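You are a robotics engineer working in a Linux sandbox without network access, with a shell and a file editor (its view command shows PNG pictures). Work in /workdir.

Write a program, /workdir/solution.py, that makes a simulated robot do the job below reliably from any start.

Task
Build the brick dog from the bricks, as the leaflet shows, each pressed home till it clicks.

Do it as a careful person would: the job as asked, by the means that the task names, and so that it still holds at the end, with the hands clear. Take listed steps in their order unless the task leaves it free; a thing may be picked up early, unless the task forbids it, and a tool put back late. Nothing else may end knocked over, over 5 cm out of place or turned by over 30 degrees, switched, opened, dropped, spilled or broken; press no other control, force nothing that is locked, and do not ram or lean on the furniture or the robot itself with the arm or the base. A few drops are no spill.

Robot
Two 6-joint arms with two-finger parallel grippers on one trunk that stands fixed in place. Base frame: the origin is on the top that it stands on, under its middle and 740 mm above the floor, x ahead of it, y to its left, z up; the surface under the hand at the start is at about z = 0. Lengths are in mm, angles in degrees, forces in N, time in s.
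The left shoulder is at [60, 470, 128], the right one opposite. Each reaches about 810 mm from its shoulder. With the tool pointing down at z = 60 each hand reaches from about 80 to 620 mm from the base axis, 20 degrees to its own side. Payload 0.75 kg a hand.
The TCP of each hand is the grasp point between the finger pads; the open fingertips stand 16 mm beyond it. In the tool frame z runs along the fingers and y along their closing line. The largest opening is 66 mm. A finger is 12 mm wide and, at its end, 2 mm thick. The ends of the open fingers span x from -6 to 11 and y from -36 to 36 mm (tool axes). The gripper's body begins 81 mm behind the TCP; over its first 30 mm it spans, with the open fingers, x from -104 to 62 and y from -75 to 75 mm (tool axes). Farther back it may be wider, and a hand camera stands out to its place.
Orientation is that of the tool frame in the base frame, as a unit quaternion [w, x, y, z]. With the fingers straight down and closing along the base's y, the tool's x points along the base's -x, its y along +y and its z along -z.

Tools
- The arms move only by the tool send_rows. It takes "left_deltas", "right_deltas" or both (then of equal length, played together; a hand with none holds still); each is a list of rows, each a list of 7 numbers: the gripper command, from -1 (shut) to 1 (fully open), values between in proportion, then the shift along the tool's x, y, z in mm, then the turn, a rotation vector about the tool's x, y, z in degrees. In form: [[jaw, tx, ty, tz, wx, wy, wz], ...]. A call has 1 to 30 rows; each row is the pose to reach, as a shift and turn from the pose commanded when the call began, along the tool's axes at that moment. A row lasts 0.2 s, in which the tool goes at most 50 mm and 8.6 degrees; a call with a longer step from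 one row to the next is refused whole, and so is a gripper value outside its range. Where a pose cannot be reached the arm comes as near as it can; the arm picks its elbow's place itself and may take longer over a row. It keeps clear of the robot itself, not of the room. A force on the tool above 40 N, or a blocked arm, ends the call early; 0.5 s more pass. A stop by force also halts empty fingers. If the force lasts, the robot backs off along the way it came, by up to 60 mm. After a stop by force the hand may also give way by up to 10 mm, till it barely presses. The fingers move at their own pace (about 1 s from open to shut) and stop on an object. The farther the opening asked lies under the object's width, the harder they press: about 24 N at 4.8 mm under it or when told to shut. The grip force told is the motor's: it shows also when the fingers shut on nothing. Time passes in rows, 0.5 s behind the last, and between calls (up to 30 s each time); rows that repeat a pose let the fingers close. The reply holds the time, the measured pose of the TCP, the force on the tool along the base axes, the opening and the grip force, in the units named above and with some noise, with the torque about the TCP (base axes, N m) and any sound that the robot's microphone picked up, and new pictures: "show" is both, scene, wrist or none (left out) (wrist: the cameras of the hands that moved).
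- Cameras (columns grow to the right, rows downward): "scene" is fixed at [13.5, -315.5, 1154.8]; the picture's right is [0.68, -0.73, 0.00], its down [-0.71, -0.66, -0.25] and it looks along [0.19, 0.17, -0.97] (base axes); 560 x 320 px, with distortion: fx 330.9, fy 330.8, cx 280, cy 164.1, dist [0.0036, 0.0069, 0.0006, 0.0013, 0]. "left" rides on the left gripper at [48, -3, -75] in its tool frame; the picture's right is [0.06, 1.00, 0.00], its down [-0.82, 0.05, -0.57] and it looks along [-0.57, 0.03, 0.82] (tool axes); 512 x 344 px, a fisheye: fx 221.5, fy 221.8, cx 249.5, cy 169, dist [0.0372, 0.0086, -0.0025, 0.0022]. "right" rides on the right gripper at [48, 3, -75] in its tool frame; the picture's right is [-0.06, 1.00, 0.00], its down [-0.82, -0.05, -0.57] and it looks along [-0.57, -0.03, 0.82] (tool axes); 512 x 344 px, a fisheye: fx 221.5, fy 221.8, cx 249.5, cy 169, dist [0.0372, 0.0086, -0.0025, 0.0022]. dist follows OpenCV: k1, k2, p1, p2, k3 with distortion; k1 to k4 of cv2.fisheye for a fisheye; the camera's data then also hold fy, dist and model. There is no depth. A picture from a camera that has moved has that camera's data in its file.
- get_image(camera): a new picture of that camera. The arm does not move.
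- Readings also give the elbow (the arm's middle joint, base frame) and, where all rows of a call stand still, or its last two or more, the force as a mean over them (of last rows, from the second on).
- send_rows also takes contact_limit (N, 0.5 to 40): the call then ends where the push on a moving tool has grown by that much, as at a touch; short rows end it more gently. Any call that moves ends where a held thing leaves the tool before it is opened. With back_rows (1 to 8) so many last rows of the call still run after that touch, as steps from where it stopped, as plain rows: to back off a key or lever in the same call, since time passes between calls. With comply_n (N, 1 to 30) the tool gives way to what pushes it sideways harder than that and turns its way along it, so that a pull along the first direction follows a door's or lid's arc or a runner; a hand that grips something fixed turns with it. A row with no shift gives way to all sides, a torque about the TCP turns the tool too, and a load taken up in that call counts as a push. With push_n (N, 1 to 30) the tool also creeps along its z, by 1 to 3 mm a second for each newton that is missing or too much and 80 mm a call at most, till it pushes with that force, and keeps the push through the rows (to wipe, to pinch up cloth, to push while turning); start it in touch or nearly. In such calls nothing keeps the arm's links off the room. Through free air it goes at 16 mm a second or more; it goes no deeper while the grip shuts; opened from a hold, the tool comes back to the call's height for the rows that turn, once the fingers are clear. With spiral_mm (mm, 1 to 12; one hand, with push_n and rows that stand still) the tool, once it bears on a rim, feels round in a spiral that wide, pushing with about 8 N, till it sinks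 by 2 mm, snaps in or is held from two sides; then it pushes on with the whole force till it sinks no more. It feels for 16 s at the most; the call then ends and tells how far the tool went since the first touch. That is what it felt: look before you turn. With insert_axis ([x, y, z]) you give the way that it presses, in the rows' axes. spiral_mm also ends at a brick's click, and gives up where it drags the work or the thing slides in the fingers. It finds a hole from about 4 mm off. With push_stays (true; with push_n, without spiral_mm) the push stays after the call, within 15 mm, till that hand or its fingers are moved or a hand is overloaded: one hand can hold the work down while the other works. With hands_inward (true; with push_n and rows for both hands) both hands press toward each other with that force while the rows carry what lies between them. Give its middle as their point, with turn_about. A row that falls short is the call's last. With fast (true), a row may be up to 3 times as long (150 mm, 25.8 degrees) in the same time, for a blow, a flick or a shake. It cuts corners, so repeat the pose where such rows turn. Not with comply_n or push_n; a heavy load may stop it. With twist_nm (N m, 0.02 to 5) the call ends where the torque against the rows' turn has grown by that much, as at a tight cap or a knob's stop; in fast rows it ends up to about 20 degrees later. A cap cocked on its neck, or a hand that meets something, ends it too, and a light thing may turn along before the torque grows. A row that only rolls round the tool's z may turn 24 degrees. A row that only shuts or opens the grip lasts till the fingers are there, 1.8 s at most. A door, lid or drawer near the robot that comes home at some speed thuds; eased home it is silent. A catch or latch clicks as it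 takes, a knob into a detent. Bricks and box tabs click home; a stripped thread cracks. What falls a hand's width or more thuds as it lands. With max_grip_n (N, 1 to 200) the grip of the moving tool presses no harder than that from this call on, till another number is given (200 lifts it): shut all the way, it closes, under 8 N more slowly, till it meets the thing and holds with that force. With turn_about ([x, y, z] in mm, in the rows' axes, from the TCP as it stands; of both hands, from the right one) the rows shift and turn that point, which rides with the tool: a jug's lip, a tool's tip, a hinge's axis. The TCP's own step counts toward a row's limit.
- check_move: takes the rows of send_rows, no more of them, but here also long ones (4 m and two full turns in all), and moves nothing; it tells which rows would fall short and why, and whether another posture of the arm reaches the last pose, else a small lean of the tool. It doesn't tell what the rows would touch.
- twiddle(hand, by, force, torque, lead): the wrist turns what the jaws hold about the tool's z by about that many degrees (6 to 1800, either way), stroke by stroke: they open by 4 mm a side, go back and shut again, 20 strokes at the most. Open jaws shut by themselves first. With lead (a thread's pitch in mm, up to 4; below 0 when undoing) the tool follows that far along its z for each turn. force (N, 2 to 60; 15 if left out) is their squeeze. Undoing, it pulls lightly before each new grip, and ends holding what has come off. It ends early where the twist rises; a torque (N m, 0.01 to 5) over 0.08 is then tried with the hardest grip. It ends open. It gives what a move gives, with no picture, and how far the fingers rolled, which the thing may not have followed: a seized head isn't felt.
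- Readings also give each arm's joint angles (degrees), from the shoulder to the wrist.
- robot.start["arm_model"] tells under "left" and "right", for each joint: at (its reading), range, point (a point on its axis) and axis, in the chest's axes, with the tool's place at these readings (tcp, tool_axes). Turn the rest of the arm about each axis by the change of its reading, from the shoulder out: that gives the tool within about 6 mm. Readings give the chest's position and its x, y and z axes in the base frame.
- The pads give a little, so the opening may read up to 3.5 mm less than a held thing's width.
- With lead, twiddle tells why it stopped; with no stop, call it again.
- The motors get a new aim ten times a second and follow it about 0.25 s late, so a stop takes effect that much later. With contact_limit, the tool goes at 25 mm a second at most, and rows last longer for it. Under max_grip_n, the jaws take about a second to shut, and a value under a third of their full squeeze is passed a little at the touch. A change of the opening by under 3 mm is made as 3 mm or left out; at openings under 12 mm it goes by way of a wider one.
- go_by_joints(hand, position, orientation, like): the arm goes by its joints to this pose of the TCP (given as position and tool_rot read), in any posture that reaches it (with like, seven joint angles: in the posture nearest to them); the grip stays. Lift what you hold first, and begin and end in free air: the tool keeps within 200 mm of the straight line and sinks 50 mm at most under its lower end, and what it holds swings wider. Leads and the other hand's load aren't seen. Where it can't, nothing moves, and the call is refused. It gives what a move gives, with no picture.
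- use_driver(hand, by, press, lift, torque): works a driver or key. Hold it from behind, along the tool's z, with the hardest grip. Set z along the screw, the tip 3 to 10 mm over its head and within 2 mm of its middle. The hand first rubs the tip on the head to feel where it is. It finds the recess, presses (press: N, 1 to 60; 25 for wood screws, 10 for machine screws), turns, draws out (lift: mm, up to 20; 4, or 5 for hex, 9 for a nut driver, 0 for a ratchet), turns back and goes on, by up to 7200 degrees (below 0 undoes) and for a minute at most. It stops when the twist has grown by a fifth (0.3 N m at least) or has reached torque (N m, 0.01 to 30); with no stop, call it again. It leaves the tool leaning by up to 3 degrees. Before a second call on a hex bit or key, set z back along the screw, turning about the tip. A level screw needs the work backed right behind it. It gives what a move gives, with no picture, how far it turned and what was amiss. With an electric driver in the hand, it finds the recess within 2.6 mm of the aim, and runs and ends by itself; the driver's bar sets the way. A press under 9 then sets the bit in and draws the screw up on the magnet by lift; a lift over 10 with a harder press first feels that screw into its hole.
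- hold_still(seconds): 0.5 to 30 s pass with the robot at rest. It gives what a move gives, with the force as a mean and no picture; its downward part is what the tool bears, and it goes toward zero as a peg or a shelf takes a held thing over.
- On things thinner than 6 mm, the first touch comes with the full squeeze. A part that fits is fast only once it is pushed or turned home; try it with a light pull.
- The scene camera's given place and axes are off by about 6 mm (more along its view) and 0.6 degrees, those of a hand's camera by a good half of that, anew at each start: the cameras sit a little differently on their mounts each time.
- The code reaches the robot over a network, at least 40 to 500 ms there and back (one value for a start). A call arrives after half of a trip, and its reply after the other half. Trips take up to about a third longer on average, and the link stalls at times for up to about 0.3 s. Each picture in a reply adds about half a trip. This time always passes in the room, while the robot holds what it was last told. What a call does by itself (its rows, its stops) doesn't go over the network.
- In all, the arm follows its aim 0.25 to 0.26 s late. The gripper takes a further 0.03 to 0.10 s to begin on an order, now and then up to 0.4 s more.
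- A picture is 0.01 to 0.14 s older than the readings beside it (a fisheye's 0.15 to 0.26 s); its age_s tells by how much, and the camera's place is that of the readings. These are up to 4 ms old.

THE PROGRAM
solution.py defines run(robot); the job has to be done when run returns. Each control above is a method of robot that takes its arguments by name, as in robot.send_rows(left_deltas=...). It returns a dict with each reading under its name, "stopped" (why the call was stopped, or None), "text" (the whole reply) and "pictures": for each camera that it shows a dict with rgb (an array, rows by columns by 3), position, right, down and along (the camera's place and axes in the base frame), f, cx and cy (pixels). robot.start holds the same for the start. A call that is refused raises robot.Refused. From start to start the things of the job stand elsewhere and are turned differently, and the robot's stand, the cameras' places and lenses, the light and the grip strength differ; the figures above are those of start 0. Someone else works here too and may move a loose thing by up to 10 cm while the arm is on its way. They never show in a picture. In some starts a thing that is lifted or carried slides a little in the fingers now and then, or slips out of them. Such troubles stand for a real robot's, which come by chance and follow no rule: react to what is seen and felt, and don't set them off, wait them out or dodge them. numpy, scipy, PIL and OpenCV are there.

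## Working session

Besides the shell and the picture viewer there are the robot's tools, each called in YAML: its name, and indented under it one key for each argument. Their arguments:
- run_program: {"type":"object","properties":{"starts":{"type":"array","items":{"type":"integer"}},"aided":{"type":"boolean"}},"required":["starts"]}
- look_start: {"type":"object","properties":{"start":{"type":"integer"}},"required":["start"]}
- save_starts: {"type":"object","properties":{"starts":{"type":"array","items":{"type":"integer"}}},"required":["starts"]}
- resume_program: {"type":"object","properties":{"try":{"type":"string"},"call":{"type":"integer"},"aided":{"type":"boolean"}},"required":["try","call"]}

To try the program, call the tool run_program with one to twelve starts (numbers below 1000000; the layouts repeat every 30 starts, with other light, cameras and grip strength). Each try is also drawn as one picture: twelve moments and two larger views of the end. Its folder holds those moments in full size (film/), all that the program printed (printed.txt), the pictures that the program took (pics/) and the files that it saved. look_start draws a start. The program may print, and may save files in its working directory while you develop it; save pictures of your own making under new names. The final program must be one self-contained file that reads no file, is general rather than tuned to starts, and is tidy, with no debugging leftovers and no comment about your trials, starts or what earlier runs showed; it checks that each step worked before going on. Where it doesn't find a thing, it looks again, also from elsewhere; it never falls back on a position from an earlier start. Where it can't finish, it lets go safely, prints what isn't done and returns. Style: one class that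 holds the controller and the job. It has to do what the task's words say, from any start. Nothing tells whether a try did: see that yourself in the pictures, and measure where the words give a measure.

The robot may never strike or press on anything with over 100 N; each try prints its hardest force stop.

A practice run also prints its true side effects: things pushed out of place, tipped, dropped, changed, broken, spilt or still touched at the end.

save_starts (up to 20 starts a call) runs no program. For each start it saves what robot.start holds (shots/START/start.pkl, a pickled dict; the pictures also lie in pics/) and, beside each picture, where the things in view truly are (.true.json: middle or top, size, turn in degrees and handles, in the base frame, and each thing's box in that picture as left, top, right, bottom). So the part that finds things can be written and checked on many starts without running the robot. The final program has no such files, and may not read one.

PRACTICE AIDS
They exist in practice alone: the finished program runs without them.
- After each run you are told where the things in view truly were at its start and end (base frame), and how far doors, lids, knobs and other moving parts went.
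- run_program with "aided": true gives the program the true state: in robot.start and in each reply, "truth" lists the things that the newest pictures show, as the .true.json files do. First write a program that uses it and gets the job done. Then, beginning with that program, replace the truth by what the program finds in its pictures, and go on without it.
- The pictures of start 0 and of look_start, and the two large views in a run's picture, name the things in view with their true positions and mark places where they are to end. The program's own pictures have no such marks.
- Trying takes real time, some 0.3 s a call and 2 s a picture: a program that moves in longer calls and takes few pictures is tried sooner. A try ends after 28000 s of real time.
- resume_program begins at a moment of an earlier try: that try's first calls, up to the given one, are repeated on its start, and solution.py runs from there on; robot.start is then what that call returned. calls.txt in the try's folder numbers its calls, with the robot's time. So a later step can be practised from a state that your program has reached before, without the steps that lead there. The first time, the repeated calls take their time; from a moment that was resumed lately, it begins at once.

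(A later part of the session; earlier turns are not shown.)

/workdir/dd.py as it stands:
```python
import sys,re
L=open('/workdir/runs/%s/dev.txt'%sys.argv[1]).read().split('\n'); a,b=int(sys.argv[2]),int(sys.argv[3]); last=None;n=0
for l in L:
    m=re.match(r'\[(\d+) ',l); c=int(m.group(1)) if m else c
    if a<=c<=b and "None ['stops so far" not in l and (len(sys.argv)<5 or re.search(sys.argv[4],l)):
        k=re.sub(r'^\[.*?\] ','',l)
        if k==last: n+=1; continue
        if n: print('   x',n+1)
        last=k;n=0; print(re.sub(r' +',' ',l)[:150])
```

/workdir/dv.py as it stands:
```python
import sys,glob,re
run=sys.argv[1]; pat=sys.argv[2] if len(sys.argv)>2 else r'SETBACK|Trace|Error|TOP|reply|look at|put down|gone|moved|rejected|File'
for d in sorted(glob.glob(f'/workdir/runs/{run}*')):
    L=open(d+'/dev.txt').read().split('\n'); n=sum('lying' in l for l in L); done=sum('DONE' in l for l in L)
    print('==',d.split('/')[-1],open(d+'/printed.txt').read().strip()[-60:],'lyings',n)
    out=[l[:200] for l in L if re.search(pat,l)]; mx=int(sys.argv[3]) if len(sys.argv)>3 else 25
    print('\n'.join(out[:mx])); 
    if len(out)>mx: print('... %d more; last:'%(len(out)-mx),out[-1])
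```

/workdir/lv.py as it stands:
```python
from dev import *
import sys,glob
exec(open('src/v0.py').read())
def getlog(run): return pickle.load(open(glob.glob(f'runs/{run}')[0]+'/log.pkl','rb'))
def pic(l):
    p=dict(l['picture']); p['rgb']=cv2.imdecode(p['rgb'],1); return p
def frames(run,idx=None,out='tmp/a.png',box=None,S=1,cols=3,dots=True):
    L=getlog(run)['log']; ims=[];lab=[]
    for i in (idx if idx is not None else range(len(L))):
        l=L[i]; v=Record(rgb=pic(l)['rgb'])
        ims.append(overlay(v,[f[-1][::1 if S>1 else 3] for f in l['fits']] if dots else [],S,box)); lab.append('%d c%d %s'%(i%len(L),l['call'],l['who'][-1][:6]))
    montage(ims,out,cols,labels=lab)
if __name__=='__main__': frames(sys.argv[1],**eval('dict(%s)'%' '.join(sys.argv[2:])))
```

```bash
cd /workdir && cat src/j0.py
```

```text
# The soft arms. An arm's errors: six joint offsets, the sag of two joints, and a twist each at the tool and at the base.

ARM_SPREAD = np.array([1.5, 1.5, 1.5, 2, 2, 2.5, 1, 1, 0.7, 0.7, 0.7, 0.2, 0.2, 0.3, 2, 2, 2, 0.4, 0.4, 0.5])
ARM_DRIFT = np.r_[0.03, 0.03, 0.04, 0.06, 0.06, 0.06, np.zeros(8), 0.15, 0.15, 0.15, 0, 0, 0]
SIGHT_NOISE = np.diag(np.array([0.15, 0.15, 0.3, 0.12, 0.12, 0.08]) ** 2)
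DITHER = np.array([0.3, 0, 0.8, 0.5, 0.5, 0.5])
STIFFNESS = np.array([4900, 4900, 4900, 2500, 2500, 2500])  # N mm per degree
DETOUR = 4.0  # what it is worth, in the planner's costs, to save putting a brick down and taking it anew
MOST_ROWS, MOST_SURVEYS, MOST_ATTEMPTS = 22, 8, 30
SURVEY_ROWS = {'left': (110, 340), 'right': (-110, -320, -500)}
SURVEY_VIEWS = ((290, 6), (330, 24), (230, -8), (230, -30))

def bend(chain, q, errors):
    out = q + errors[:6]
    out[1:3] += errors[6:8] * forward(chain, q)[1][2, 1:3] * 180 / np.pi / 400
    return out

def true_tool(chain, q, errors):
    return from_twist(errors[14:]) @ forward(chain, bend(chain, q, errors))[0] @ from_twist(errors[8:14])

def slopes(function, x, step=0.01):
    y = function(x)
    return np.array([(function(x + d) - y) / step for d in np.eye(len(x)) * step]).T

def resting_lead(chain, q, rising=0):
    """How far the command has to lead the joints to bear the arm's weight, and the shoulder's friction going up or down."""
    lever = np.abs(forward(chain, q)[1][2, 1:3]) * 180 / np.pi
    return np.array([0, -0.0022 * lever[0] * (1 + 0.55 * rising), -0.0013 * lever[1], 0, 0, 0])

def joint_path(chain, start, goal, pace):
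    motions = [forward(chain, q)[1] @ (goal - start) for q in (start, goal)]
    gap, twist = (max(np.linalg.norm(motion[part]) for motion in motions) for part in (slice(3), slice(3, 6)))
    count = int(np.ceil(max(gap / pace, twist / min(7.5, pace / 2)) - 1e-3))
    return list(np.linspace(start, goal, count + 1)[1:])

class Setback(Exception):
    """Something that another attempt may put right."""

class Defeat(Exception):
    """Something that further attempts will not put right."""

class BrickDog:
    """The controller and the job."""

    def __init__(self, robot):
        self.robot, self.steps = robot, leaflet_steps()
        self.state, self.cov = np.zeros(0), np.zeros((0, 0))
        self.dog, self.dog_seen, self.loose, self.fallen = None, False, [], None
        self.feet, self.fence, self.surveys = [], (0, 0), 0
        self.joints = self.sounds = self.pops = 0
        start = robot.start
        chest = pose(start['chest position'], Rotation.from_matrix(np.array(start['chest axes'], float).T).as_matrix())
        self.arms = [Record(hand=hand, side=side, chain=make_chain(start['arm_model'][hand], chest), jaw=1.0, q=None,
                            held=None, exact=False, parked=False, slots=self.add_state(np.zeros(20), ARM_SPREAD))
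                     for hand, side in (('left', 1), ('right', -1))]
        self.read(start)
        for arm in self.arms:
            view = make_view(start['pictures'][arm.hand])
            arm.mount = inverse(fit_fingers(view, inverse(view.camera) @ arm.reading, arm.width).T)
            arm.command = arm.q.copy()

    # Belief: one Kalman filter holds the errors of both arms and the places of all things.

    def add_state(self, values, spread):
        slots = len(self.state) + np.arange(len(values))
        self.state, self.cov = np.r_[self.state, values], np.pad(self.cov, (0, len(values)))
        self.cov[slots, slots] = np.square(spread)
        return slots

    def read(self, reply):
        """Takes in a reply's readings and sounds: a click makes a joint, a pop undoes one."""
        self.pictures = dict(reply.get('pictures') or {})
        heard = ' '.join(re.findall('heard:.*', reply['text']))
        clicks, pops = heard.count('click'), heard.count('pop')
        self.joints, self.sounds, self.pops = self.joints + clicks - pops, self.sounds + clicks + pops, self.pops + pops
        for arm in self.arms:
            arm.reading = quaternion_pose(reply[arm.hand + '_position'], reply[arm.hand + '_tool_rot'])
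            arm.width, arm.push = reply[arm.hand + '_grip_width'], reply[arm.hand + '_wrist_force'][2]
            told = np.array(reply[arm.hand + '_joint angles'], float)[JOINTS]
            q = solve_joints(arm.chain, arm.reading, told)
            q = told if q is None or np.abs(q - told).max() > 1 else q
            if arm.q is not None:
                self.cov[arm.slots, arm.slots] += ARM_DRIFT ** 2 * np.linalg.norm(q - arm.q) / 30
            arm.q = q

    def tool(self, arm, q=None):
        return true_tool(arm.chain, arm.q if q is None else q, self.state[arm.slots])

    def place_of(self, thing):
        """The thing's frame on the table."""
        x, y, yaw = self.state[thing.slots]
        return flat(x, y, 0, yaw)

    def pose_of(self, thing):
        """The brick's own frame, which differs from its place only where it lies askew."""
        return self.place_of(thing) @ thing.parts[0][1]

    def set_place(self, thing, place, spread=15.0):
        self.state[thing.slots] = [*place[:2, 3], heading(place)]
        self.cov[thing.slots], self.cov[:, thing.slots] = 0, 0
        self.cov[thing.slots, thing.slots] = spread ** 2

    def set_askew(self, thing, T):
        self.set_place(thing, pose(apply(T, mass_centre(thing.kind))), 1.0)
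        thing.askew, thing.parts = True, [(shape(thing.kind), inverse(self.place_of(thing)) @ T)]

    def new_thing(self, kind, place):
        thing = Record(kind=kind, parts=[(shape(kind), UPRIGHT)], slots=self.add_state(np.zeros(3), 1), askew=False,
                       known=False, fresh=False, noticed=False, votes={}, misfits={}, detail=0.0, looks=0, banned=set())
        self.set_place(thing, place)
        return thing

    def forget(self, thing):
        self.loose = [other for other in self.loose if other is not thing]

    def gap_to(self, thing, point):
        return np.linalg.norm(self.state[thing.slots[:2]] - point[:2])

    def prediction(self, arm, thing):
        """Where the camera should see the thing, and how that depends on the belief."""
        def seen(x):
            return inverse(true_tool(arm.chain, arm.q, x[:20]) @ arm.mount) @ flat(x[20], x[21], 0, x[22])
        slots = np.r_[arm.slots, thing.slots]
        T = seen(self.state[slots])
        A = slopes(lambda x: to_twist(inverse(T) @ seen(x)), self.state[slots])
        return Record(T=T, A=A, slots=slots, S=A @ self.cov[np.ix_(slots, slots)] @ A.T)

    def update(self, arm, view, thing, fit):
        """Takes in a fitted pose. One far from the belief means that the thing was moved."""
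        if thing.askew:
            self.set_askew(thing, view.camera @ fit.T @ thing.parts[0][1])
            return True
        before = self.state.copy(), self.cov.copy()
        for _ in range(2):
            expected = self.prediction(arm, thing)
            S = expected.S + 2 * np.linalg.inv(fit.H) + SIGHT_NOISE
            surprise = to_twist(inverse(expected.T) @ fit.free)
            if surprise @ np.linalg.solve(S, surprise) < 36:
                gain = self.cov[:, expected.slots] @ expected.A.T @ np.linalg.inv(S)
                self.state += gain @ surprise
                self.cov -= gain @ S @ gain.T
                view.camera = self.tool(arm) @ arm.mount
                thing.seen = view.camera @ fit.T
                return True
            self.set_place(thing, view.camera @ fit.T)
        self.state, self.cov = before
        return False

    # Seeing

    def look(self, arm):
        picture = self.pictures.pop(arm.hand, None) or self.robot.get_image(camera=arm.hand)['pictures'][arm.hand]
        return make_view(picture, self.tool(arm) @ arm.mount)

    def covers(self, arm, T, thing=None):
        """What may hide a thing whose pose in the camera's frame is T, in the thing's frame."""
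        tool = inverse(T) @ inverse(arm.mount)
        covers = finger_covers(tool, arm.width)
        if arm.held and arm.held is not thing:
            covers.append((shape(arm.held.kind), tool @ arm.grip))
        if self.dog and self.dog is not thing:
            dog = tool @ inverse(self.tool(arm)) @ self.place_of(self.dog)
            covers += [(s, dog @ place) for s, place in self.dog.parts[1:]]
        return covers

    def measure(self, arm, view, thing, T, slack=None):
        """Fits the thing from the pose T in the camera's frame; with slack (mm), also from where its colours lie."""
        upright = np.sqrt(np.diag(self.prediction(arm, thing).S)[2:5]) + [0.7, 0.4, 0.4] + 1.5 * thing.askew
        starts = [T]
        if slack is not None:
            starts.append(fit_borders(view, T, thing.parts, self.covers(arm, T, thing), (slack, slack, *upright, slack)).T)
        fits = [fit_edges(view, start, thing.parts, self.covers(arm, start, thing), (5, 5, *upright, 5)) for start in starts]
        return max(fits, key=lambda fit: fit.match)

    def sight(self, arm, view, thing, looseness=0.1):
        """Finds a known thing near its believed place."""
        self.cov[thing.slots, thing.slots] += looseness ** 2
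        expected = self.prediction(arm, thing)
        fit = self.measure(arm, view, thing, expected.T, 4 + 2 * np.sqrt(expected.S[0, 0] + expected.S[1, 1]))
        least = 40 if thing is not self.dog else 150 if fit.match > 0.5 else 300
        return fit.match > 0.35 and fit.count > least and self.update(arm, view, thing, fit)

    def check_grip(self, arm, view):
        """Measures how the brick sits in the fingers. It can slide and turn only between the pads."""
        if arm.width < arm.held.width - 6:
            self.lose(arm)
            raise Setback('the brick has left the fingers')
        s = shape(arm.held.kind)
        centre = pose(apply(arm.grip, UP * s.height / 2))
        parts = [(s, inverse(centre) @ arm.grip)]

        def fit_from(x, z, tilt, give):
            guess = centre @ pose((x, 0, z), turn(y=tilt))
            spread = (4 * give, 1, 4 * give, 1, 6 * give, 4 if s.form == 'round' else 1)
            return fit_edges(view, inverse(arm.mount) @ guess, parts, finger_covers(inverse(guess), arm.width), spread)
        best = fit_from(0, 0, 0, 0.3)
        for wanted, margin, tilts in ((arm.held.match - 0.05, 0.025, (0, -12, 12)), (0.37, 0.1, range(-84, 85, 14))):
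            if best.match < wanted:
                fits = [fit_from(x, z, tilt, 1) for x, z, tilt in product((0, -4, 4), (0, -3, 4), tilts)]
                other = max(fits, key=lambda fit: fit.match * (fit.count > 0.6 * best.count))
                best = other if other.match > best.match + margin else best
        arm.grip, arm.held.match = arm.mount @ best.T @ parts[0][1], best.match
        return best

    def hidden(self, arm, view, parts=()):
        """The pixels behind the fingers, the held brick and the given parts of the dog."""
        tool = self.tool(arm)
        hulls = [apply(tool, hull) for hull in finger_hulls(arm.width)]
        if arm.held:
            hulls.append(apply(tool @ arm.grip, hull_points(arm.held.kind)))
        return shadow_mask(view, hulls + [apply(self.place_of(self.dog) @ place, hull_points(s.kind)) for s, place in parts])

    def spot_dog(self, arm, view, looseness=0.1):
        if self.dog and is_below(view, self.place_of(self.dog)[:3, 3]) and self.sight(arm, view, self.dog, looseness):
            return True
        guess = plate_guess(view, self.hidden(arm, view))
        if guess is None or guess.share < 0.3 or not is_below(view, np.array([guess.x, guess.y])):
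            return False
        dog = self.dog or self.new_thing('base', flat(guess.x, guess.y, 0, guess.yaw))
        known = self.state[dog.slots[2]]
        yaw = known + wrap(guess.yaw - known, 180)
        fits = [self.measure(arm, view, dog, inverse(view.camera) @ flat(guess.x, guess.y, 0, yaw + half), 15)
                for half in (0, 180)[:len(dog.parts)]]
        fit = max(fits, key=lambda fit: fit.match)
        if fit.match > 0.35 and fit.count > 600 and self.update(arm, view, dog, fit):
            self.dog = dog
            return True
        return False

    def foot(self):
        """The leaflet's foot as x and the span of y, once a survey has found it."""
        feet = np.array(self.feet)
        return (feet[:, 0].min(), feet[:, 1].min(), feet[:, 2].max()) if self.feet else None

    def scan(self, arm):
        """Takes a picture and brings the list of loose bricks up to date."""
        view = self.look(arm)
        self.dog_seen |= self.spot_dog(arm, view)
        view.arm, view.hidden = arm, self.hidden(arm, view, self.dog.parts if self.dog else ())
        for thing in self.loose:
            thing.fresh = thing.noticed = False
        for blob in sorted(blobs(view, view.hidden, self.foot()), key=lambda blob: blob.cut):
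            self.note_blob(arm, view, blob)
        self.loose = [thing for thing in self.loose if thing.fresh or thing.askew or not self.is_gone(view, thing)]
        return view

    def is_gone(self, view, thing):
        place = self.place_of(thing)
        others = [body for other in self.loose if other is not thing and (other.fresh or other.known > thing.known)
                  for body in self.solids_of(other)]
        if distances(others + self.fixtures(), apply(place, UP[None] * 6)).min() < (0 if thing.known else 5):
            return True
        uv = project(view, apply(inverse(view.camera) @ place, box_surface([(-8, 8), (-8, 8), (6, 6)], 4)))
        in_view = sample(view.usable * (view.hidden == 0).astype(np.uint8), uv, cv2.INTER_NEAREST).all()
        if thing.noticed or not in_view or not is_below(view, place[:3, 3]):
            return False
        return sample(view.colour[CHANNEL['wood']], uv).mean() > 0.8

    def may_be_brick(self, view, centre):
        near = min(np.linalg.norm((centre - arm.chain.shoulder)[:2]) for arm in self.arms)
        return is_below(view, centre) and centre[0] > -70 and near < 760 and distances(self.fixtures(), centre[None]).min() > 3

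    def note_blob(self, arm, view, blob):
        centre, whole = on_level(view, blob.centre, 10)[0], blob.cut < 0.05
        if not self.may_be_brick(view, centre):
            return
        thing = min((t for t in self.loose if family(t.kind) == blob.colours and not (whole and t.fresh)),
                    key=lambda t: self.gap_to(t, centre), default=None)
        if thing is None or self.gap_to(thing, centre) > (28 if whole and thing.known and not thing.askew else 45):
            thing = self.new_thing(next(k for k in KINDS if KINDS[k][0] in blob.colours and KINDS[k][1] < 4), pose(centre))
            self.loose.append(thing)
        thing.noticed = True
        if not whole or thing.askew:
            return
        upright = np.sqrt(np.diag(self.prediction(arm, thing).S)[2:5]) + [1, 0.5, 0.5]
        guesses = identify(view, blob, self.covers(arm, inverse(view.camera)), (5, 5, *upright, 5))
        detail = view.K[0, 0] / np.linalg.norm(centre - view.camera[:3, 3])
        thing.detail = max(thing.detail, detail)
        thing.misfits = {kind: min(misfit, thing.misfits.get(kind, np.inf)) for kind, misfit in blob.misfits.items()}
        for kind in {g.kind for g in guesses}:
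            lag = guesses[0].score - max(g.score for g in guesses if g.kind == kind)
            thing.votes[kind] = thing.votes.get(kind, 0) + detail ** 4 * np.exp(-2 * lag)
        best = next((g for g in guesses if g.kind == max(thing.votes, key=thing.votes.get)), None)
        if best is None:
            return
        offset = self.state[thing.slots[2]] - heading(best.place)
        place = best.place @ flat(0, 0, 0, offset - wrap(offset, symmetry(best.kind)))
        if not thing.known or thing.kind != best.kind:
            thing.kind, thing.parts, thing.known = best.kind, [(shape(best.kind), UPRIGHT)], True
            self.set_place(thing, place)
        fit = self.measure(arm, view, thing, inverse(view.camera) @ place)
        thing.fresh = fit.count > 0 and self.update(arm, view, thing, fit)

    # Room to move

    def fixtures(self):
        """The table, the camera's pole, the arms' bases and the leaflet."""
        solids = [TABLE, solid(UPRIGHT, (POLE, POLE), 2000, POLE), solid(UPRIGHT, (48, 48), 50, 48)]
        for arm in self.arms:
            solids += [solid(flat(*arm.chain.shoulder[:2], 0, yaw), (100, 41), 15) for yaw in (0, 45, 90, 135)]
            solids += [solid(flat(*arm.chain.shoulder[:2], 0, 0), (r, r), top, r) for r, top in ((66, 70), (52, 170))]
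        return solids + [leaflet_solid(*foot) for foot in self.feet]

    def solids_of(self, thing):
        return [body for s, part in thing.parts for body in part_solids(s, self.place_of(thing) @ part)]

    def obstacles(self, skip=None, later=()):
        """Everything that the hand has to stay clear of, with the given steps already built, and a fence round the work."""
        things = [thing for thing in self.loose if thing is not skip and thing.detail > 0] + [self.dog] * bool(self.dog)
        solids = [body for thing in things for body in self.solids_of(thing)]
        solids += [body for step in later for body in part_solids(shape(step.kind), self.place_of(self.dog) @ step.site)]
        known = np.array([(450, -520)] + [self.state[t.slots[:2]] for t in self.loose + things[-1:] if t.known or t is self.dog])
        self.fence = max(self.fence[0], known[:, 0].max() + 85), min(self.fence[1], known[:, 1].min() - 85)
        solids.append(solid(pose((self.fence[0] + 500, 0, 0)), (500, 3000), 2000))
        solids.append(solid(pose((0, self.fence[1] - 500, 0)), (3000, 500), 2000))
        return solids + self.fixtures()

    def joints_for(self, arm, target, seed=None):
        """Joints that truly bring the hand to a pose, or None if it is too far or the camera's pole is in the arm's way."""
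        errors = self.state[arm.slots]
        target = inverse(from_twist(errors[14:])) @ target @ inverse(from_twist(errors[8:14]))
        span = apply(target, -WRIST * UP) - arm.chain.shoulder
        links = arm.chain.shoulder[:2] + np.linspace(0, 1, 25)[:, None] * span[:2]
        if np.linalg.norm(span) > STRETCH or np.linalg.norm(links, axis=1).min() < POLE + 48:
            return None
        bent = solve_joints(arm.chain, target, seed)
        if bent is None:
            return None
        q = bent - errors[:6]
        q += bent - bend(arm.chain, q, errors)
        return q if (q > arm.chain.limits[:, 0] + 2.5).all() and (q < arm.chain.limits[:, 1] - 2.5).all() else None

    def allowed(self, arm, target, heights=(0,)):
        """Near its own base, asks whether the arm may go to a pose and so far above it, with a little to spare."""
        inward = (arm.chain.shoulder - target[:3, 3]) * [1, 1, 0]
        for height in heights if np.linalg.norm(inward) < 215 else ():
            q = self.joints_for(arm, pose(4 * unit(inward) + height * UP) @ target)
            if q is None:
                return False
            row = to_twist(inverse(forward(arm.chain, arm.command)[0]) @ forward(arm.chain, q)[0])
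            if 'no clear posture' in self.robot.check_move(**{arm.hand + '_deltas': [[arm.jaw, *row.tolist()]]})['text']:
                return False
        return True

    def reach(self, arm, target, seed=None, pivot=None):
        """Joints for the target, leaning about the pivot as far as the arm's length makes it necessary."""
        pivot = target[:3, 3] if pivot is None else pivot
        outward = unit((pivot - arm.chain.shoulder) * [1, 1, 0])
        for lean in range(0, 46, 3):
            q = self.joints_for(arm, turned_about(target, pivot, turn(*np.cross(outward, UP) * lean)), seed)
            if q is not None:
                return q
        raise Setback('a pose is out of reach')

    # Moving

    def play(self, arm, path, show=False):
        """Sends joint poses as rows. Returns False if the call was cut short."""
        for first in range(0, len(path), MOST_ROWS):
            part = path[first:first + MOST_ROWS]
            back = inverse(forward(arm.chain, arm.command)[0])
            rows = [[arm.jaw, *to_twist(back @ forward(arm.chain, q)[0]).tolist()] for q in part]
            pictures = 'wrist' if show and first + MOST_ROWS >= len(path) else 'none'
            reply = self.robot.send_rows(**{arm.hand + '_deltas': rows}, show=pictures)
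            self.read(reply)
            arm.command, arm.parked = part[-1].copy(), False
            if reply['stopped'] or 'out of reach' in reply['text']:
                arm.command, arm.exact = arm.q.copy(), False
                if arm.held and 'left the tool' in reply['text']:
                    self.lose(arm)
                    raise Setback('the brick has slipped out of the fingers')
                return False
        return True

    def synchronise(self, arm):
        """After a stop the commanded pose is known only roughly; a move by joints sets it anew."""
        q = arm.q + resting_lead(arm.chain, arm.q)
        T = forward(arm.chain, q)[0]
        x, y, z, w = Rotation.from_matrix(T[:3, :3]).as_quat().tolist()
        self.read(self.robot.go_by_joints(hand=arm.hand, position=T[:3, 3].tolist(), orientation=[w, x, y, z],
                                          like=np.insert(q, 2, 0).tolist()))
        arm.command, arm.exact = q, True

    def follow(self, arm, waypoints, pace=35.0, show=False):
        path = [arm.command]
        for last, q in zip([arm.q] + waypoints, waypoints):
            path += joint_path(arm.chain, path[-1], q + resting_lead(arm.chain, q, np.sign(last[1] - q[1])), pace)
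        arm.lead = resting_lead(arm.chain, waypoints[-1], -1)
        if not self.play(arm, path[1:] + path[-1:], show):
            raise Setback('a move was stopped')

    def load_points(self, arm):
        points = hand_points(max(arm.width, (arm.jaw + 1) * OPENING / 2))
        return np.vstack([points, apply(arm.grip, brick_points(arm.held.kind))]) if arm.held else points

    def via(self, arm, q, height, radius=(0, 999)):
        """The pose of q, raised to a height and drawn to a distance from the shoulder."""
        T = self.tool(arm, q)
        out = (T[:3, 3] - arm.chain.shoulder) * [1, 1, 0]
        shift = unit(out) * (np.clip(np.linalg.norm(out), *radius) - np.linalg.norm(out)) + max(0, height - T[2, 3]) * UP
        return self.reach(arm, pose(shift) @ T, q)

    def route(self, arm, goal):
        """The lowest way to the goal with room to spare, so that whatever slips falls only a little."""
        def room(q):
            return rooms(solids, self.tool(arm, q), points)

        def shortfalls(waypoints, wanted):
            path = [q for a, b in zip(waypoints, waypoints[1:]) for q in joint_path(arm.chain, a, b, 25)] + waypoints[-1:]
            least = np.min([room(q) for q in path], 0)
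            return (wanted - least).max(), (np.minimum(wanted, 3) - least).max()
        solids, points, best = self.obstacles(), self.load_points(arm), None
        at_ends = [np.minimum(room(q) - 2, 20) for q in (arm.q, goal)]
        on_high = np.minimum(np.min([room(self.via(arm, q, 200)) for q in (arm.q, goal)], 0) - 2, 20)
        for height in (65, 90, 120, 150, 180, 210, 240):
            up, back = ([q] + [self.via(arm, q, h) for h in (height / 2 + 10, height)] for q in (arm.q, goal))
            ends = shortfalls(up, at_ends[0]), shortfalls(back, at_ends[1])
            for radius in ((0, 999), (230, 420), (280, 320)):
                over = [up[-1]] + [self.via(arm, q, height, radius) for q in (arm.q, goal)] + [back[-1]]
                short, danger = np.max([*ends, shortfalls(over, on_high)], 0)
                if best is None or short + 3 * max(danger, 0) < best.cost - 1:
                    best = Record(cost=short + 3 * max(danger, 0), danger=danger, waypoints=up[1:] + over[1:3] + back[::-1])
                if best.cost <= 1:
                    return best.waypoints
        if best.danger > 5:
            raise Setback('there is no free way')
        return best.waypoints

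    def travel(self, arm, goal, show=True):
        for other in self.arms:
            if other is not arm:
                self.park(other)
        self.go(arm, goal, show)

    def go(self, arm, goal, show=False):
        self.follow(arm, self.route(arm, goal), 28.0 if arm.held else 40.0, show and arm.exact)
        if not arm.exact:
            self.synchronise(arm)

    def park(self, arm):
        if not arm.parked:
            self.go(arm, self.reach(arm, down(280, 450 * arm.side, 230, 0)))
            arm.parked = True
```

```bash
cd /workdir && cat src/g0.py src/p0.py; python dd.py 026_start5 0 999 | cut -c1-260 | tail -80
```

```text
# The hand's shape, obstacles and grasps

TIP = np.array([3.0, 0.0, 16.0])
BODY_BOXES = (((-35, 35), (-78, 78), (-110, -68)), ((35, 64), (-14, 14), (-100, -62)),
              ((-118, -30), (-28, 28), (-160, -85)), ((-40, 40), (-40, 40), (-245, -110)))
LEAFLET_LEAN, POLE = 21.0, 27.0

def down(x, y, z, yaw):
    return pose((x, y, z), turn(z=yaw) @ DOWN)

def raised(T, lift):
    return pose((0, 0, lift)) @ T

def turned_about(T, pivot, rotation):
    return pose(pivot, rotation) @ pose(-np.asarray(pivot)) @ T

def box_surface(spans, spacing):
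    axes = [np.linspace(low, high, int((high - low) / spacing) + 2) for low, high in spans]
    points = np.stack(np.meshgrid(*axes), -1).reshape(-1, 3)
    return points[np.isclose(points[..., None], np.array(spans)).any((1, 2))]

@lru_cache(None)
def brick_points(kind):
    s = shape(kind)
    return s.corners if s.form == 'round' else box_surface([*np.c_[-s.half, s.half], (0, s.height)], 11)

@lru_cache(None)
def hand_parts():
    corners = np.array(FINGER_HULLS[0])
    tip, root = corners[[0, 1, 3, 2]], corners[[5, 4, 7, 6]]
    rims = [tip + (root - tip) * s for s in np.linspace(0, 1.1, 13) ** 1.5]
    finger = np.vstack([rim + (np.roll(rim, 1, 0) - rim) * s for rim in rims for s in (0, 1 / 3, 2 / 3)])
    return finger, np.vstack([box_surface(spans, 22) for spans in BODY_BOXES])

def hand_points(width):
    finger, body = hand_parts()
    finger = finger + [0, width / 2, 0]
    return np.vstack([finger, finger * [1, -1, 1], body])

def solid(place, half, top, rounding=0.0):
    """An upright box with rounded sides that reaches down without end."""
    return Record(back=inverse(place), half=np.array(half, float), top=top, rounding=rounding)

TABLE = solid(UPRIGHT, (3000, 3000), -1)

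def part_solids(s, place):
    if place[2, 2] < 0.99:
        points = apply(place, hull_points(s.kind))
        centre, size, yaw = cv2.minAreaRect(points[:, :2].astype(np.float32))
        return [solid(flat(*centre, 0, yaw), np.array(size) / 2, points[:, 2].max())]
    rounding = s.half[0] if s.form == 'round' else 0.0
    studs = solid(place @ pose(s.studs.mean(0)), np.ptp(s.studs[:, :2], axis=0) / 2 + STUD_RADIUS, STUD_HEIGHT, STUD_RADIUS)
    return [solid(place, s.half, s.height, rounding), studs]

def leaflet_solid(x, y_from, y_to):
    foot = pose((x - 3, (y_from + y_to) / 2, 0), turn(y=LEAFLET_LEAN))
    return solid(foot @ pose((100, 0, 0)), (100, (y_to - y_from) / 2 + 5), 300)

def distances(solids, points):
    """Signed distance from each solid to each point."""
    back = np.array([s.back for s in solids])
    rounding, top = np.array([[s.rounding, s.top] for s in solids]).T[..., None]
    local = points @ back[:, :3, :3].transpose(0, 2, 1) + back[:, None, :3, 3]
    x, y = np.moveaxis(np.abs(local[..., :2]) - np.array([s.half for s in solids])[:, None], -1, 0) + rounding
    side = np.hypot(np.maximum(x, 0), np.maximum(y, 0)) + np.minimum(np.maximum(x, y), 0) - rounding
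    above = local[..., 2] - top
    return np.hypot(np.maximum(side, 0), np.maximum(above, 0)) + np.minimum(np.maximum(side, above), 0)

def rooms(solids, tool, points):
    """Room between each solid and points that ride on the tool; those far from the fingertips need more."""
    return (distances(solids, apply(tool, points)) - 0.05 * np.clip(TIP[2] - points[:, 2], 0, 120)).min(1)

def clearance(solids, tool, points):
    return float(rooms(solids, tool, points).min())

@lru_cache(None)
def grasps(kind):
    """Ways to hold an upright brick, the most upright first. Only from the level ones can it be set on studs."""
    s, ways = shape(kind), []
    skews = (0,) if s.form == 'round' else (0, 24, -24)
    for yaw, skew in product(range(0, 360, 15 if s.form == 'round' else 90), skews):
        across = 1 if yaw % 180 == 0 or s.form == 'round' else 0
        width = 2 * s.half[across]
        span = width + (7 + 0.1 * width) * bool(skew)
        if span > 50 or (s.form == 'slope' and across == 0):
            continue
        for pitch, roll in product((0, 8, -8, 16, -16, 24, -24, 32, -32), (0, 5, -5, 10, -10)):
            dip = 5.6 * abs(np.sin(np.radians(pitch))) + width / 2 * abs(np.sin(np.radians(roll)))
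            height = 7.5 + 0.5 * dip if s.height == BRICK else 2.0 + 0.7 * dip
            if height > s.height - 2.2:
                continue
            centre = pose((-5.5 if s.form == 'slope' else 0, 0, height + 3))
            tool, held = (centre @ down(0, 0, 0, yaw + k * skew) @ pose(rotation=turn(y=pitch) @ turn(x=k * roll)) @ pose(3 * UP - TIP)
                          for k in (1, 0))
            cost = (pitch / 12) ** 2 + abs(roll) * 0.8 + (width > 40) + 0.5 * (yaw % 90 != 0) + (width < 20) + 7 * bool(skew)
            ways.append(Record(tool=tool, held=held, width=width, span=span, cost=cost, level=roll == skew == 0,
                               key=(yaw, skew, pitch, roll)))
    return sorted(ways, key=lambda way: way.cost)

def landing_cost(kind, up):
    """How far from upright a brick ends that is let go on the table with this direction of its own pointing up."""
    s = shape(kind)
    normals = s.planes[:, :3]
    heights = ((hull_points(kind) - mass_centre(kind)) @ normals.T).max(0)
    downs = -unit(up + 0.22 * np.vstack([np.eye(3), -np.eye(3)]))
    faces = (downs @ normals.T / heights).argmax(1)
    return float(np.mean(10 * (1 + normals[faces, 2]) + 0.15 * heights[faces] + 2 * (1 - (downs * normals[faces]).sum(1))))

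def mass_centre(kind):
    s = shape(kind)
    return np.array([-2.5 if s.form == 'slope' else 0, 0, s.height / 2])

def best_release(kind, grip, width):
    """The pose over the table in which to let go of a held brick so that it ends as near upright as the hand allows."""
    hand, options = hand_points(width + 10), []
    if clearance([TABLE], inverse(grip), hand) > 0.5:
        return Record(lie=UPRIGHT, cost=landing_cost(kind, UP))
    for pitch, roll in [(p, 0) for p in range(-66, 67, 6)] + [(0, r) for r in range(-60, 61, 6) if r]:
        lie = resting(kind, DOWN @ turn(y=pitch) @ turn(x=roll) @ grip[:3, :3])
        drop = max(0, 1.5 - clearance([TABLE], lie @ inverse(grip), hand))
        cost = landing_cost(kind, lie[2, :3]) + (drop / 10) ** 2 + (pitch / 70) ** 2 + (roll / 40) ** 2
        options.append(Record(lie=raised(lie, drop), cost=cost))
    return min(options, key=lambda option: option.cost)

def righting_grasps(kind, up):
    """Ways to hold a brick that has fallen over; first those from which the hand can turn it farthest back."""
    s, points, ways = shape(kind), hull_points(kind), []
    axes = {'box': np.eye(3), 'slope': np.eye(3)[1:], 'round': np.vstack([np.c_[COMPASS[:12], np.zeros(12)], UP])}[s.form]
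    middle = np.array([-6.5 if s.form == 'slope' else 0, 0, s.height / 2])
    for (index, axis), sign, pitch in product(enumerate(axes), (1, -1), range(-48, 49, 8)):
        along = points @ axis
        if np.ptp(along) > 50 or abs(axis @ up) > (0.14 if s.form == 'round' and not axis[2] else 0.5):
            continue
        across, ahead = sign * axis, -unit(up - (up @ axis) * axis)
        rotation = np.c_[np.cross(across, ahead), across, ahead] @ turn(y=pitch)
        centre = middle + axis * ((along.min() + along.max()) / 2 - middle @ axis)
        lowest = (points @ up).min() + 2 + 4 * abs(np.sin(np.radians(pitch)))
        centre = centre + up * max(0, lowest - (centre + 3 * rotation[:, 2]) @ up)
        tool = pose(centre, rotation) @ pose(3 * UP - TIP)
        cost = best_release(kind, inverse(tool), np.ptp(along)).cost + (pitch / 40) ** 2
        ways.append(Record(tool=tool, held=tool, width=np.ptp(along), span=np.ptp(along) + 2, cost=2 * cost, level=False,
                           key=(index, sign, pitch)))
    return sorted(ways, key=lambda way: way.cost)

# The leaflet

LEAFLET = (  # piece; its middle in studs from the plate's middle, toward the nose and to the side; its level in plates; its turn
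    ('white 2x4', -4, 0, 1, 90), ('white 2x4', 2, 0, 1, 90), ('red round', 5, 0, 1, 0),
    ('orange 2x2', -4, 0, 4, 0), ('orange 2x2', 2, 0, 4, 0),
    ('white 2x8', -1, 0, 7, 0),
    ('orange 2x3', 1.5, 0, 10, 0), ('black 2x3', -1.5, 0, 10, 0), ('orange 2x2', -4, 0, 10, 0),
    ('blue plate', 1.5, 0, 13, 0), ('orange slope', -4, 0, 13, 0),
    ('white 2x4', 2, 0, 14, 0), ('white 1x2', -4.5, 0, 16, 0),
    ('orange 2x4', 1, 0, 17, 90), ('black round', 3, 0, 17, 0),
    ('orange 2x2', 1, 0, 20, 0),
    ('black slope', 1, -2, 20, -90), ('black slope', 1, 2, 20, 90),
)

def leaflet_steps():
    """The steps, each with the direction that leads away from a piece already beside it."""
    steps = []
    for number, (kind, x, y, level, yaw) in enumerate(LEAFLET):
        step = Record(number=number, kind=kind, site=flat(x * PITCH, y * PITCH, level * PLATE, yaw), away=np.zeros(2),
                      on_neck=x == 1 and y == 0, overhangs=y != 0, relays=0, pushes=0, popped=False)
        for other in steps:
            offset = step.site[:3, 3] - other.site[:3, 3]
            span = sum(np.abs(s.site[:2, :2]) @ shape(s.kind).half for s in (step, other))
            if offset[2] == 0 and (np.abs(offset[:2]) < span + 1).all():
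                step.away = unit(offset[:2])
        steps.append(step)
    return steps

def lying_of(kind, site, gap):
    """How a piece lies that is off its site by gap: at worst aside, and on average shifted and above."""
    studs = shape(kind).studs * [1, 1, 0]
    moved = apply(gap, studs) - studs
    return Record(aside=np.linalg.norm(moved[:, :2], axis=1).max(), shift=site[:2, :2] @ moved[:, :2].mean(0),
                  above=moved[:, 2].mean(), gap=gap)

def pushing_poses(step):
    """Poses with the fingertips on two rows of studs, and their opening. An ear alone would lever the head off,
    so there the second finger bears on the far side of the head."""
    x, y, z = shape(step.kind).studs.mean(0) + UP * STUD_HEIGHT
    x, turned, opening = (x - PITCH, 90, 2 * PITCH - 2) if step.overhangs else (x, 0, PITCH - 2)
    return [step.site @ down(x, y, z, turned + yaw) @ pose(rotation=turn(y=pitch)) @ pose(-TIP)
            for pitch in (0, 8, -8, 16, -16, 24, -24) for yaw in (0, 180)], opening
[169 419] fallen? (array([ 220.03, -200.09, 8.67]), array([-0.7 , 0.01, -0.72, 13.8 ]), 0.59, np.float64(4.1))
[169 419] look at [ 220.03 -200.09] 94
[170 425] fallen? (array([ 207.78, -153.79, 20.28]), array([ 0.33, -0.88, 0.35, 17.72]), 0.76, np.float64(6.2))
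[170 425] plan black slope [ 207.78 -153.79 0. ] right cost 9.3/6.8 (1, 1, 16) ASKEW [ 0.33 -0.88 0.35 17.72]
[171 430] look at [ 207.78 -153.79] 170
[172 434] fallen? None
[172 434] look at [ 207.78 -153.79] 170
[173 440] fallen? None
[173 440] look at [ 207.78 -153.79] 170
[175 450] fallen? None
[175 450] look at [ 130. -180.] 170
[177 456] fallen? None
[177 456] look at [ 290. -180.] 170
[178 459] fallen? None
[178 459] look at [130. 0.] 170
[181 470] fallen? None
[181 470] look at [290. 0.] 170
[182 473] dog moved [267.63 -83.03 561.06] [ 265.25 -80.76 -158.76]
[182 473] fallen? None
[182 473] look at [ 130. -360.] 170
[185 482] fallen? None
[185 482] look at [ 290. -360.] 170
[186 486] fallen? (array([ 366. , -221.64, 26.52]), array([-0.73, 0.68, 0.08, 23.89]), 0.63, np.float64(4.2))
[186 486] look at [ 366. -221.64] 112
[187 489] fallen? None
[187 489] look at [ 366. -221.64] 112
[188 495] fallen? None
[188 495] look at [ 366. -221.64] 112
[190 504] fallen? None
[190 504] look at [ 450. -180.] 170
[191 510] fallen? (array([270.56, 40.13, 24.38]), array([-0.56, 0.35, 0.75, 15.75]), 0.83, np.float64(5.4))
[191 510] look at [270.56 40.13] 109
[193 519] fallen? None
[193 519] look at [270.56 40.13] 109
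[194 525] fallen? None
[194 525] look at [270.56 40.13] 109
[196 534] fallen? None
[196 534] look at [450. 0.] 170
[198 541] fallen? None
[198 541] look at [ 450. -360.] 170
[200 549] fallen? None
[200 549] look at [130. 180.] 170
[202 556] fallen? None
[202 556] look at [290. 180.] 170
[203 559] fallen? (array([422.84, 403.17, 26. ]), array([-0.39, -0.68, 0.62, 19.05]), 0.83, np.float64(6.7))
[203 559] look at [422.84 403.17] 111
[204 564] fallen? None
[204 564] look at [422.84 403.17] 111
[205 569] fallen? None
[205 569] look at [422.84 403.17] 111
[207 578] fallen? None
[207 578] look at [ 130. -540.] 170
[211 587] fallen? None
[211 587] look at [ 290. -540.] 170
[212 594] fallen? None
[212 594] look at [450. 180.] 170
[214 602] fallen? None
[214 602] look at [ 450. -540.] 170
[216 610] fallen? None
[216 610] look at [130. 360.] 170
[219 616] fallen? (array([347.45, 445.56, 8.93]), array([-0.71, -0. , -0.7 , 13.91]), 0.72, np.float64(4.0))
[219 616] look at [347.45 445.56] 94
[220 621] fallen? None
[220 621] look at [347.45 445.56] 94
[221 626] fallen? None
[221 626] look at [347.45 445.56] 94
[223 635] fallen? None
[223 635] look at [290. 360.] 170
[224 640] fallen? (array([507.06, 405.87, 24.17]), array([-0.71, 0.7 , 0.1 , 21.46]), 0.82, np.float64(6.5))
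[224 640] look at [507.06 405.87] 109
[225 645] fallen? None
[225 645] look at [507.06 405.87] 109
[227 652] fallen? None
[227 652] look at [507.06 405.87] 109
[229 662] fallen? None
[229 662] look at [450. 360.] 170
[230 667] fallen? (array([557.92, 618.55, 15.04]), array([-0.81, -0.44, -0.39, 16.73]), 0.85, np.float64(7.0))
[230 667] look at [557.92 618.55] 100
   x 3
```

```bash
cd /workdir && python dd.py 026_start5 0 171 | cut -c1-260 | tail -70; echo ======; python dd.py 026_start11 0 999 | cut -c1-260 | sed -n 25,120p
```

```text
[25 70] SURVEYED known 18 unknown 15 foot [ 538. -731. 855.]
[25 70] plan white 2x4 [ 288.28 -385.22 21.65] right cost 0.0/0.0 (0, 0, 0, 0) 
[39 109] lying aside 0.18 above 3.68 [ 0.16 0.02 3.68 -0.04 -0.03 0.09] F 1.4 n 2 m 0.68 0.63
[45 115] press 7/0.1 14/0.4 17/0.5 20/1.2 23/3.1 click -2/3.3
[47 118] DONE 0 white 2x4 pushes 0 pops 0 asks 0
[47 118] plan orange 2x4 [111.96 160.39 -65.35] left cost 2.3/1.8 (0, 0, -16, 0) 
[55 141] grip 0.60 367 [ 0.47 0.05 3.37 0.09 0.3 -0.08]
[62 163] lying aside 0.92 above 3.66 [-0.9 0.15 3.66 -0.14 0.27 0.03] F 1.3 n 3 m 0.58 0.62
[65 166] press 4/0.9 7/3.8 click -2/3.9
[67 170] DONE 1 orange 2x4 pushes 0 pops 0 asks 0
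[74 170] plan orange 2x2 [ 359.07 -317.05 9.11] right cost 0.0/0.0 (0, 0, 0, 0) 
[90 216] lying aside 0.20 above 2.91 [ 0.17 0.07 2.91 -0.07 0.25 0.06] F 1.3 n 3 m 0.71 0.70
[94 220] press 5/0.3 11/0.7 15/3.4 click 0/3.5
[96 223] DONE 2 orange 2x2 pushes 0 pops 0 asks 7
[96 223] plan black slope [ 260.95 273.72 -150.2 ] left cost 0.6/0.4 (180, 0, -8, 0) 
[112 271] lying aside 0.50 above 4.20 [-0.23 0.45 4.14 0.14 0.41 0.12] F 3.2 n 3 m 0.49 0.60
[116 275] press 6/2.4 7/2.5 6/4.6 click -1/4.7
[118 279] DONE 3 black slope pushes 0 pops 0 asks 7
[118 279] look at [273.18 444.54] 105
[120 285] look at [338.11 439.71] 105
[121 287] look at [ 437.82 -425.98] 105
[123 293] look at [ 443.94 -179.14] 105
[124 297] plan black slope [ 450.37 -175.9 26.29] right cost 0.3/0.0 (0, 0, 0, 0) 
[131 314] grip 0.52 189 [-0.77 -0.11 -0.65 0.25 -3.08 0.07]
[141 344] lying aside 2.30 above 3.92 [ 2.28 0.19 3.96 0.32 -0.25 -0.1 ] F 4.9 n 5 m 0.58 0.71
[147 362] lying aside 1.65 above 3.87 [ 1.56 0.54 3.89 -0.14 -0.15 0.04] F 0.2 n 4 m 0.57 0.71
[156 389] lying aside 1.27 above 3.76 [ 1.22 0.24 3.76 -0. 0.05 -0.16] F 2.1 n 7 m 0.57 0.71
[156 389] seat only
[159 392] press 2/0.5 5/1.3 -1/1.5
[160 392] lying aside 1.48 above 2.32 [ 1.46 -0.06 2.32 -0.15 -0.03 -0.13] F -0.9 n 7 m 0.59 0.71
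[161 394] UNSEEN dog [('held', 0.56, 189), ('base', 0.26, 1440), ('base', 0.32, 1504), ('base', 0.23, 1613)]
[164 400] look at [270.03 -86.16] 230
[167 410] TOP PRESS 4 standing None
[167 410] SETBACK the black slope has come off again
[167 410] look at [ 264.37 -117.5 ] 170
[168 413] fallen? None
[168 413] look at [ 264.37 -117.5 ] 170
[169 419] fallen? (array([ 220.03, -200.09, 8.67]), array([-0.7 , 0.01, -0.72, 13.8 ]), 0.59, np.float64(4.1))
[169 419] look at [ 220.03 -200.09] 94
[170 425] fallen? (array([ 207.78, -153.79, 20.28]), array([ 0.33, -0.88, 0.35, 17.72]), 0.76, np.float64(6.2))
[170 425] plan black slope [ 207.78 -153.79 0. ] right cost 9.3/6.8 (1, 1, 16) ASKEW [ 0.33 -0.88 0.35 17.72]
[171 430] look at [ 207.78 -153.79] 170
======
[155 341] grip 0.54 167 [-0.06 -0.02 -0.2 0.1 -1.95 -0.23]
[165 369] lying aside 0.10 above 3.73 [ 0.05 -0.01 3.62 0.09 0.83 -0.3 ] F 1.6 n 6 m 0.53 0.57
[170 374] press 2/0.3 3/1.8 6/2.2 10/3.4 click -1/3.4
[172 377] DONE 3 black slope pushes 0 pops 0 asks 18
[175 377] plan black slope [116.62 347.41 -95.71] left cost 4.0/4.0 (0, 0, 24, 0) 
[183 399] grip 0.63 149 [-0.51 0.1 -0.26 0.2 -2.65 0.11]
[192 425] lying aside 0.95 above 2.27 [ 0.87 0.33 2.3 0.16 -0.21 0.15] F 1.8 n 3 m 0.72 0.66
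[192 425] seat only
[195 428] press 3/0.3 6/0.8 0/0.9
[196 428] lying aside 1.03 above 1.02 [ 0.96 0.33 1.09 0.46 -0.48 0.11] F 0.4 n 3 m 0.72 0.67
[197 431] UNSEEN dog [('held', 0.7, 141), ('base', 0.26, 1487), ('base', 0.27, 1437), ('base', 0.25, 1386)]
[200 438] look at [ 215.06 -115.29] 230
[204 452] TOP PRESS 4 standing [ 1.44 -0.52 0.5 -1.46 2.25 0.43]
[204 452] SETBACK the black slope has come off again
[204 452] look at [243.75 -89.4 ] 170
[205 457] fallen? (array([246.79, -89.16, 28.18]), array([ 0.95, -0.2 , -0.24, 32.85]), 0.7, np.float64(5.9))
[205 457] look at [246.79 -89.16] 113
[206 460] fallen? (array([248.15, -76.68, 32.79]), array([ 0.22, 0.93, 0.31, 30.4 ]), 0.42, np.float64(2.6))
[206 460] look at [246.79 -89.16] 113
[207 466] fallen? (array([236.47, -84.01, 26.64]), array([-0.01, -1. , 0. , 26.61]), 0.43, np.float64(2.6))
[207 466] look at [246.79 -89.16] 113
[209 476] fallen? (array([255.58, -89.78, 15.99]), array([-0. , -1. , 0.07, 15.28]), 0.67, np.float64(6.1))
[209 476] look at [255.58 -89.78] 140
[210 482] SETBACK there is no way to grasp the black slope
[210 482] look at [255.58 -89.78] 140
[211 486] SETBACK there is no way to grasp the black slope
[211 486] look at [255.58 -89.78] 140
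[212 490] SETBACK there is no way to grasp the black slope
[212 490] look at [255.58 -89.78] 140
[213 494] SETBACK there is no way to grasp the black slope
[213 494] look at [255.58 -89.78] 140
[216 507] SETBACK there is no way to grasp the black slope
[216 507] look at [255.58 -89.78] 140
[217 511] SETBACK there is no way to grasp the black slope
[217 511] look at [255.58 -89.78] 140
[218 515] SETBACK there is no way to grasp the black slope
[218 515] look at [255.58 -89.78] 140
[219 519] SETBACK there is no way to grasp the black slope
[219 519] look at [255.58 -89.78] 140
[220 524] SETBACK there is no way to grasp the black slope
[220 524] look at [255.58 -89.78] 140
[221 528] SETBACK there is no way to grasp the black slope
[221 528] look at [255.58 -89.78] 140
[222 532] SETBACK there is no way to grasp the black slope
[222 532] look at [255.58 -89.78] 140
[225 544] SETBACK there is no way to grasp the black slope
[225 544] look at [255.58 -89.78] 140
[226 548] SETBACK there is no way to grasp the black slope
[226 548] look at [255.58 -89.78] 140
[227 552] SETBACK there is no way to grasp the black slope
[227 552] look at [255.58 -89.78] 140
[228 557] SETBACK there is no way to grasp the black slope
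[228 557] look at [255.58 -89.78] 140
[229 561] SETBACK there is no way to grasp the black slope
[229 561] look at [255.58 -89.78] 140
[230 565] SETBACK there is no way to grasp the black slope
[230 565] look at [255.58 -89.78] 140
[231 569] SETBACK there is no way to grasp the black slope
[231 569] look at [255.58 -89.78] 140
[234 583] SETBACK there is no way to grasp the black slope
[234 583] look at [255.58 -89.78] 140
[235 587] SETBACK there is no way to grasp the black slope
[235 587] look at [255.58 -89.78] 140
[236 591] SETBACK there is no way to grasp the black slope
[236 591] look at [255.58 -89.78] 140
[237 595] SETBACK there is no way to grasp the black slope
[237 595] look at [255.58 -89.78] 140
[238 599] SETBACK there is no way to grasp the black slope
[238 599] look at [255.58 -89.78] 140
[239 603] SETBACK there is no way to grasp the black slope
[239 603] look at [255.58 -89.78] 140
[240 607] SETBACK there is no way to grasp the black slope
```

```bash
cd /workdir && python dv.py 026 "press|TOP|SETBACK|pop|DONE" 60 | cut -c1-260 | head -120; ls runs/026_start5 runs/026_start5/film; cat fr.py
```

```text
== 026_start11 n yet: black slope.
parts 4 joints 4 sounds 4 t 615.2 cpu 61 lyings 9
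[56 130]   press 9/0.0 12/0.3 16/0.5 20/0.7 -1/0.4
[67 144]   press 7/0.3 9/1.7 17/1.8 20/2.0 21/2.1 24/4.7 click -2/4.5
[69 147] DONE 0 white 2x4 pushes 0 pops 0 asks 6
[96 221]   press 2/1.8 9/5.0 click -1/4.8
[98 224] DONE 1 orange 2x4 pushes 0 pops 0 asks 6
[117 266]   press 8/0.6 12/1.3 15/3.7 17/3.8 click -2/3.6
[119 269] DONE 2 orange 2x2 pushes 0 pops 0 asks 6
[170 374]   press 2/0.3 3/1.8 6/2.2 10/3.4 click -1/3.4
[172 377] DONE 3 black slope pushes 0 pops 0 asks 18
[195 428]   press 3/0.3 6/0.8 0/0.9
[204 452] TOP PRESS 4 standing [ 1.44 -0.52  0.5  -1.46  2.25  0.43]
[204 452] SETBACK the black slope has come off again
[210 482] SETBACK there is no way to grasp the black slope
[211 486] SETBACK there is no way to grasp the black slope
[212 490] SETBACK there is no way to grasp the black slope
[213 494] SETBACK there is no way to grasp the black slope
[216 507] SETBACK there is no way to grasp the black slope
[217 511] SETBACK there is no way to grasp the black slope
[218 515] SETBACK there is no way to grasp the black slope
[219 519] SETBACK there is no way to grasp the black slope
[220 524] SETBACK there is no way to grasp the black slope
[221 528] SETBACK there is no way to grasp the black slope
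[222 532] SETBACK there is no way to grasp the black slope
[225 544] SETBACK there is no way to grasp the black slope
[226 548] SETBACK there is no way to grasp the black slope
[227 552] SETBACK there is no way to grasp the black slope
[228 557] SETBACK there is no way to grasp the black slope
[229 561] SETBACK there is no way to grasp the black slope
[230 565] SETBACK there is no way to grasp the black slope
[231 569] SETBACK there is no way to grasp the black slope
[234 583] SETBACK there is no way to grasp the black slope
[235 587] SETBACK there is no way to grasp the black slope
[236 591] SETBACK there is no way to grasp the black slope
[237 595] SETBACK there is no way to grasp the black slope
[238 599] SETBACK there is no way to grasp the black slope
[239 603] SETBACK there is no way to grasp the black slope
[240 607] SETBACK there is no way to grasp the black slope
== 026_start3  been pressed home.
parts 5 joints 5 sounds 5 t 426.2 cpu 28 lyings 7
[49 118]   press 6/0.8 10/1.0 16/1.2 18/1.2 23/1.3 27/1.7 26/4.2 28/4.4 click -1/4.5
[51 121] DONE 0 white 2x4 pushes 0 pops 0 asks 0
[90 223]   press 5/0.8 8/1.3 9/3.4 12/4.1 click -3/4.2
[92 227] DONE 1 orange 2x4 pushes 0 pops 0 asks 0
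[118 281]   press 5/1.3 9/1.7 12/3.1 13/4.2 click -2/4.3
[120 284] DONE 2 orange 2x2 pushes 0 pops 0 asks 3
[150 349]   press 4/0.2 5/0.4 6/1.0 8/1.1 5/2.6 8/3.2 9/3.5 click -3/3.5
[152 352] DONE 3 black slope pushes 0 pops 0 asks 3
[170 399]   press 3/0.0 4/1.1 -1/1.2
[174 407] TOP PRESS 4 standing [ 0.69 -0.15  2.64 -0.76 -0.76  0.25]
[181 420]   press 6/1.0 10/2.1 click -0/2.1
[182 422] DONE 4 black slope pushes 1 pops 0 asks 3
== 026_start5 n yet: black slope.
parts 4 joints 4 sounds 4 t 674.3 cpu 59 lyings 8
[45 115]   press 7/0.1 14/0.4 17/0.5 20/1.2 23/3.1 click -2/3.3
[47 118] DONE 0 white 2x4 pushes 0 pops 0 asks 0
[65 166]   press 4/0.9 7/3.8 click -2/3.9
[67 170] DONE 1 orange 2x4 pushes 0 pops 0 asks 0
[94 220]   press 5/0.3 11/0.7 15/3.4 click 0/3.5
[96 223] DONE 2 orange 2x2 pushes 0 pops 0 asks 7
[116 275]   press 6/2.4 7/2.5 6/4.6 click -1/4.7
[118 279] DONE 3 black slope pushes 0 pops 0 asks 7
[159 392]   press 2/0.5 5/1.3 -1/1.5
[167 410] TOP PRESS 4 standing None
[167 410] SETBACK the black slope has come off again
== 026_start9  been pressed home.
parts 5 joints 5 sounds 5 t 588.0 cpu 35 lyings 6
[85 141]   press 9/0.4 14/0.5 17/0.9 21/0.9 24/1.1 28/1.3 30/3.8 click 2/3.7
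[87 144] DONE 0 white 2x4 pushes 0 pops 0 asks 36
[125 244]   press 4/1.5 8/1.7 13/2.0 10/3.5 17/4.7 click 2/4.8
[127 247] DONE 1 orange 2x4 pushes 0 pops 0 asks 36
[151 306]   press 5/0.2 8/0.8 11/1.1 12/2.6 18/3.6 24/3.8 click -1/3.8
[153 309] DONE 2 orange 2x2 pushes 0 pops 0 asks 36
[198 421]   press 4/0.3 6/0.9 7/1.0 8/1.8 5/3.6 6/3.7 14/3.9 16/3.9 18/4.0 click -0/3.9
[200 425] DONE 3 black slope pushes 0 pops 0 asks 36
[248 560]   press 1/1.4 5/1.5 0/1.5
[252 569] TOP PRESS 4 standing [ 0.93  0.29  2.45 -0.35 -1.21  0.09]
[259 582]   press 7/0.5 11/2.0 click -2/1.9
[260 584] DONE 4 black slope pushes 1 pops 0 asks 37
runs/026_start5:
calls.txt
dev.txt
film
film.png
log.pkl
pics
printed.txt
snaps.pkl
solution.py

runs/026_start5/film:
00_0s.png
01_27s.png
02_64s.png
03_89s.png
04_116s.png
05_146s.png
06_211s.png
07_266s.png
08_336s.png
09_419s.png
10_587s.png
11_674s.png
from lv import *
run=sys.argv[1]; calls=eval(sys.argv[2]); kw=eval('dict(%s)'%' '.join(sys.argv[3:]))
L=getlog(run)['log']; idx=[i for i,l in enumerate(L) if l['call'] in calls]
for i in idx: print(L[i]['call'],L[i]['who'][-2:],[(f[0],round(f[1],2),f[2]) for f in L[i]['fits']][:8])
frames(run,idx,**kw)
```

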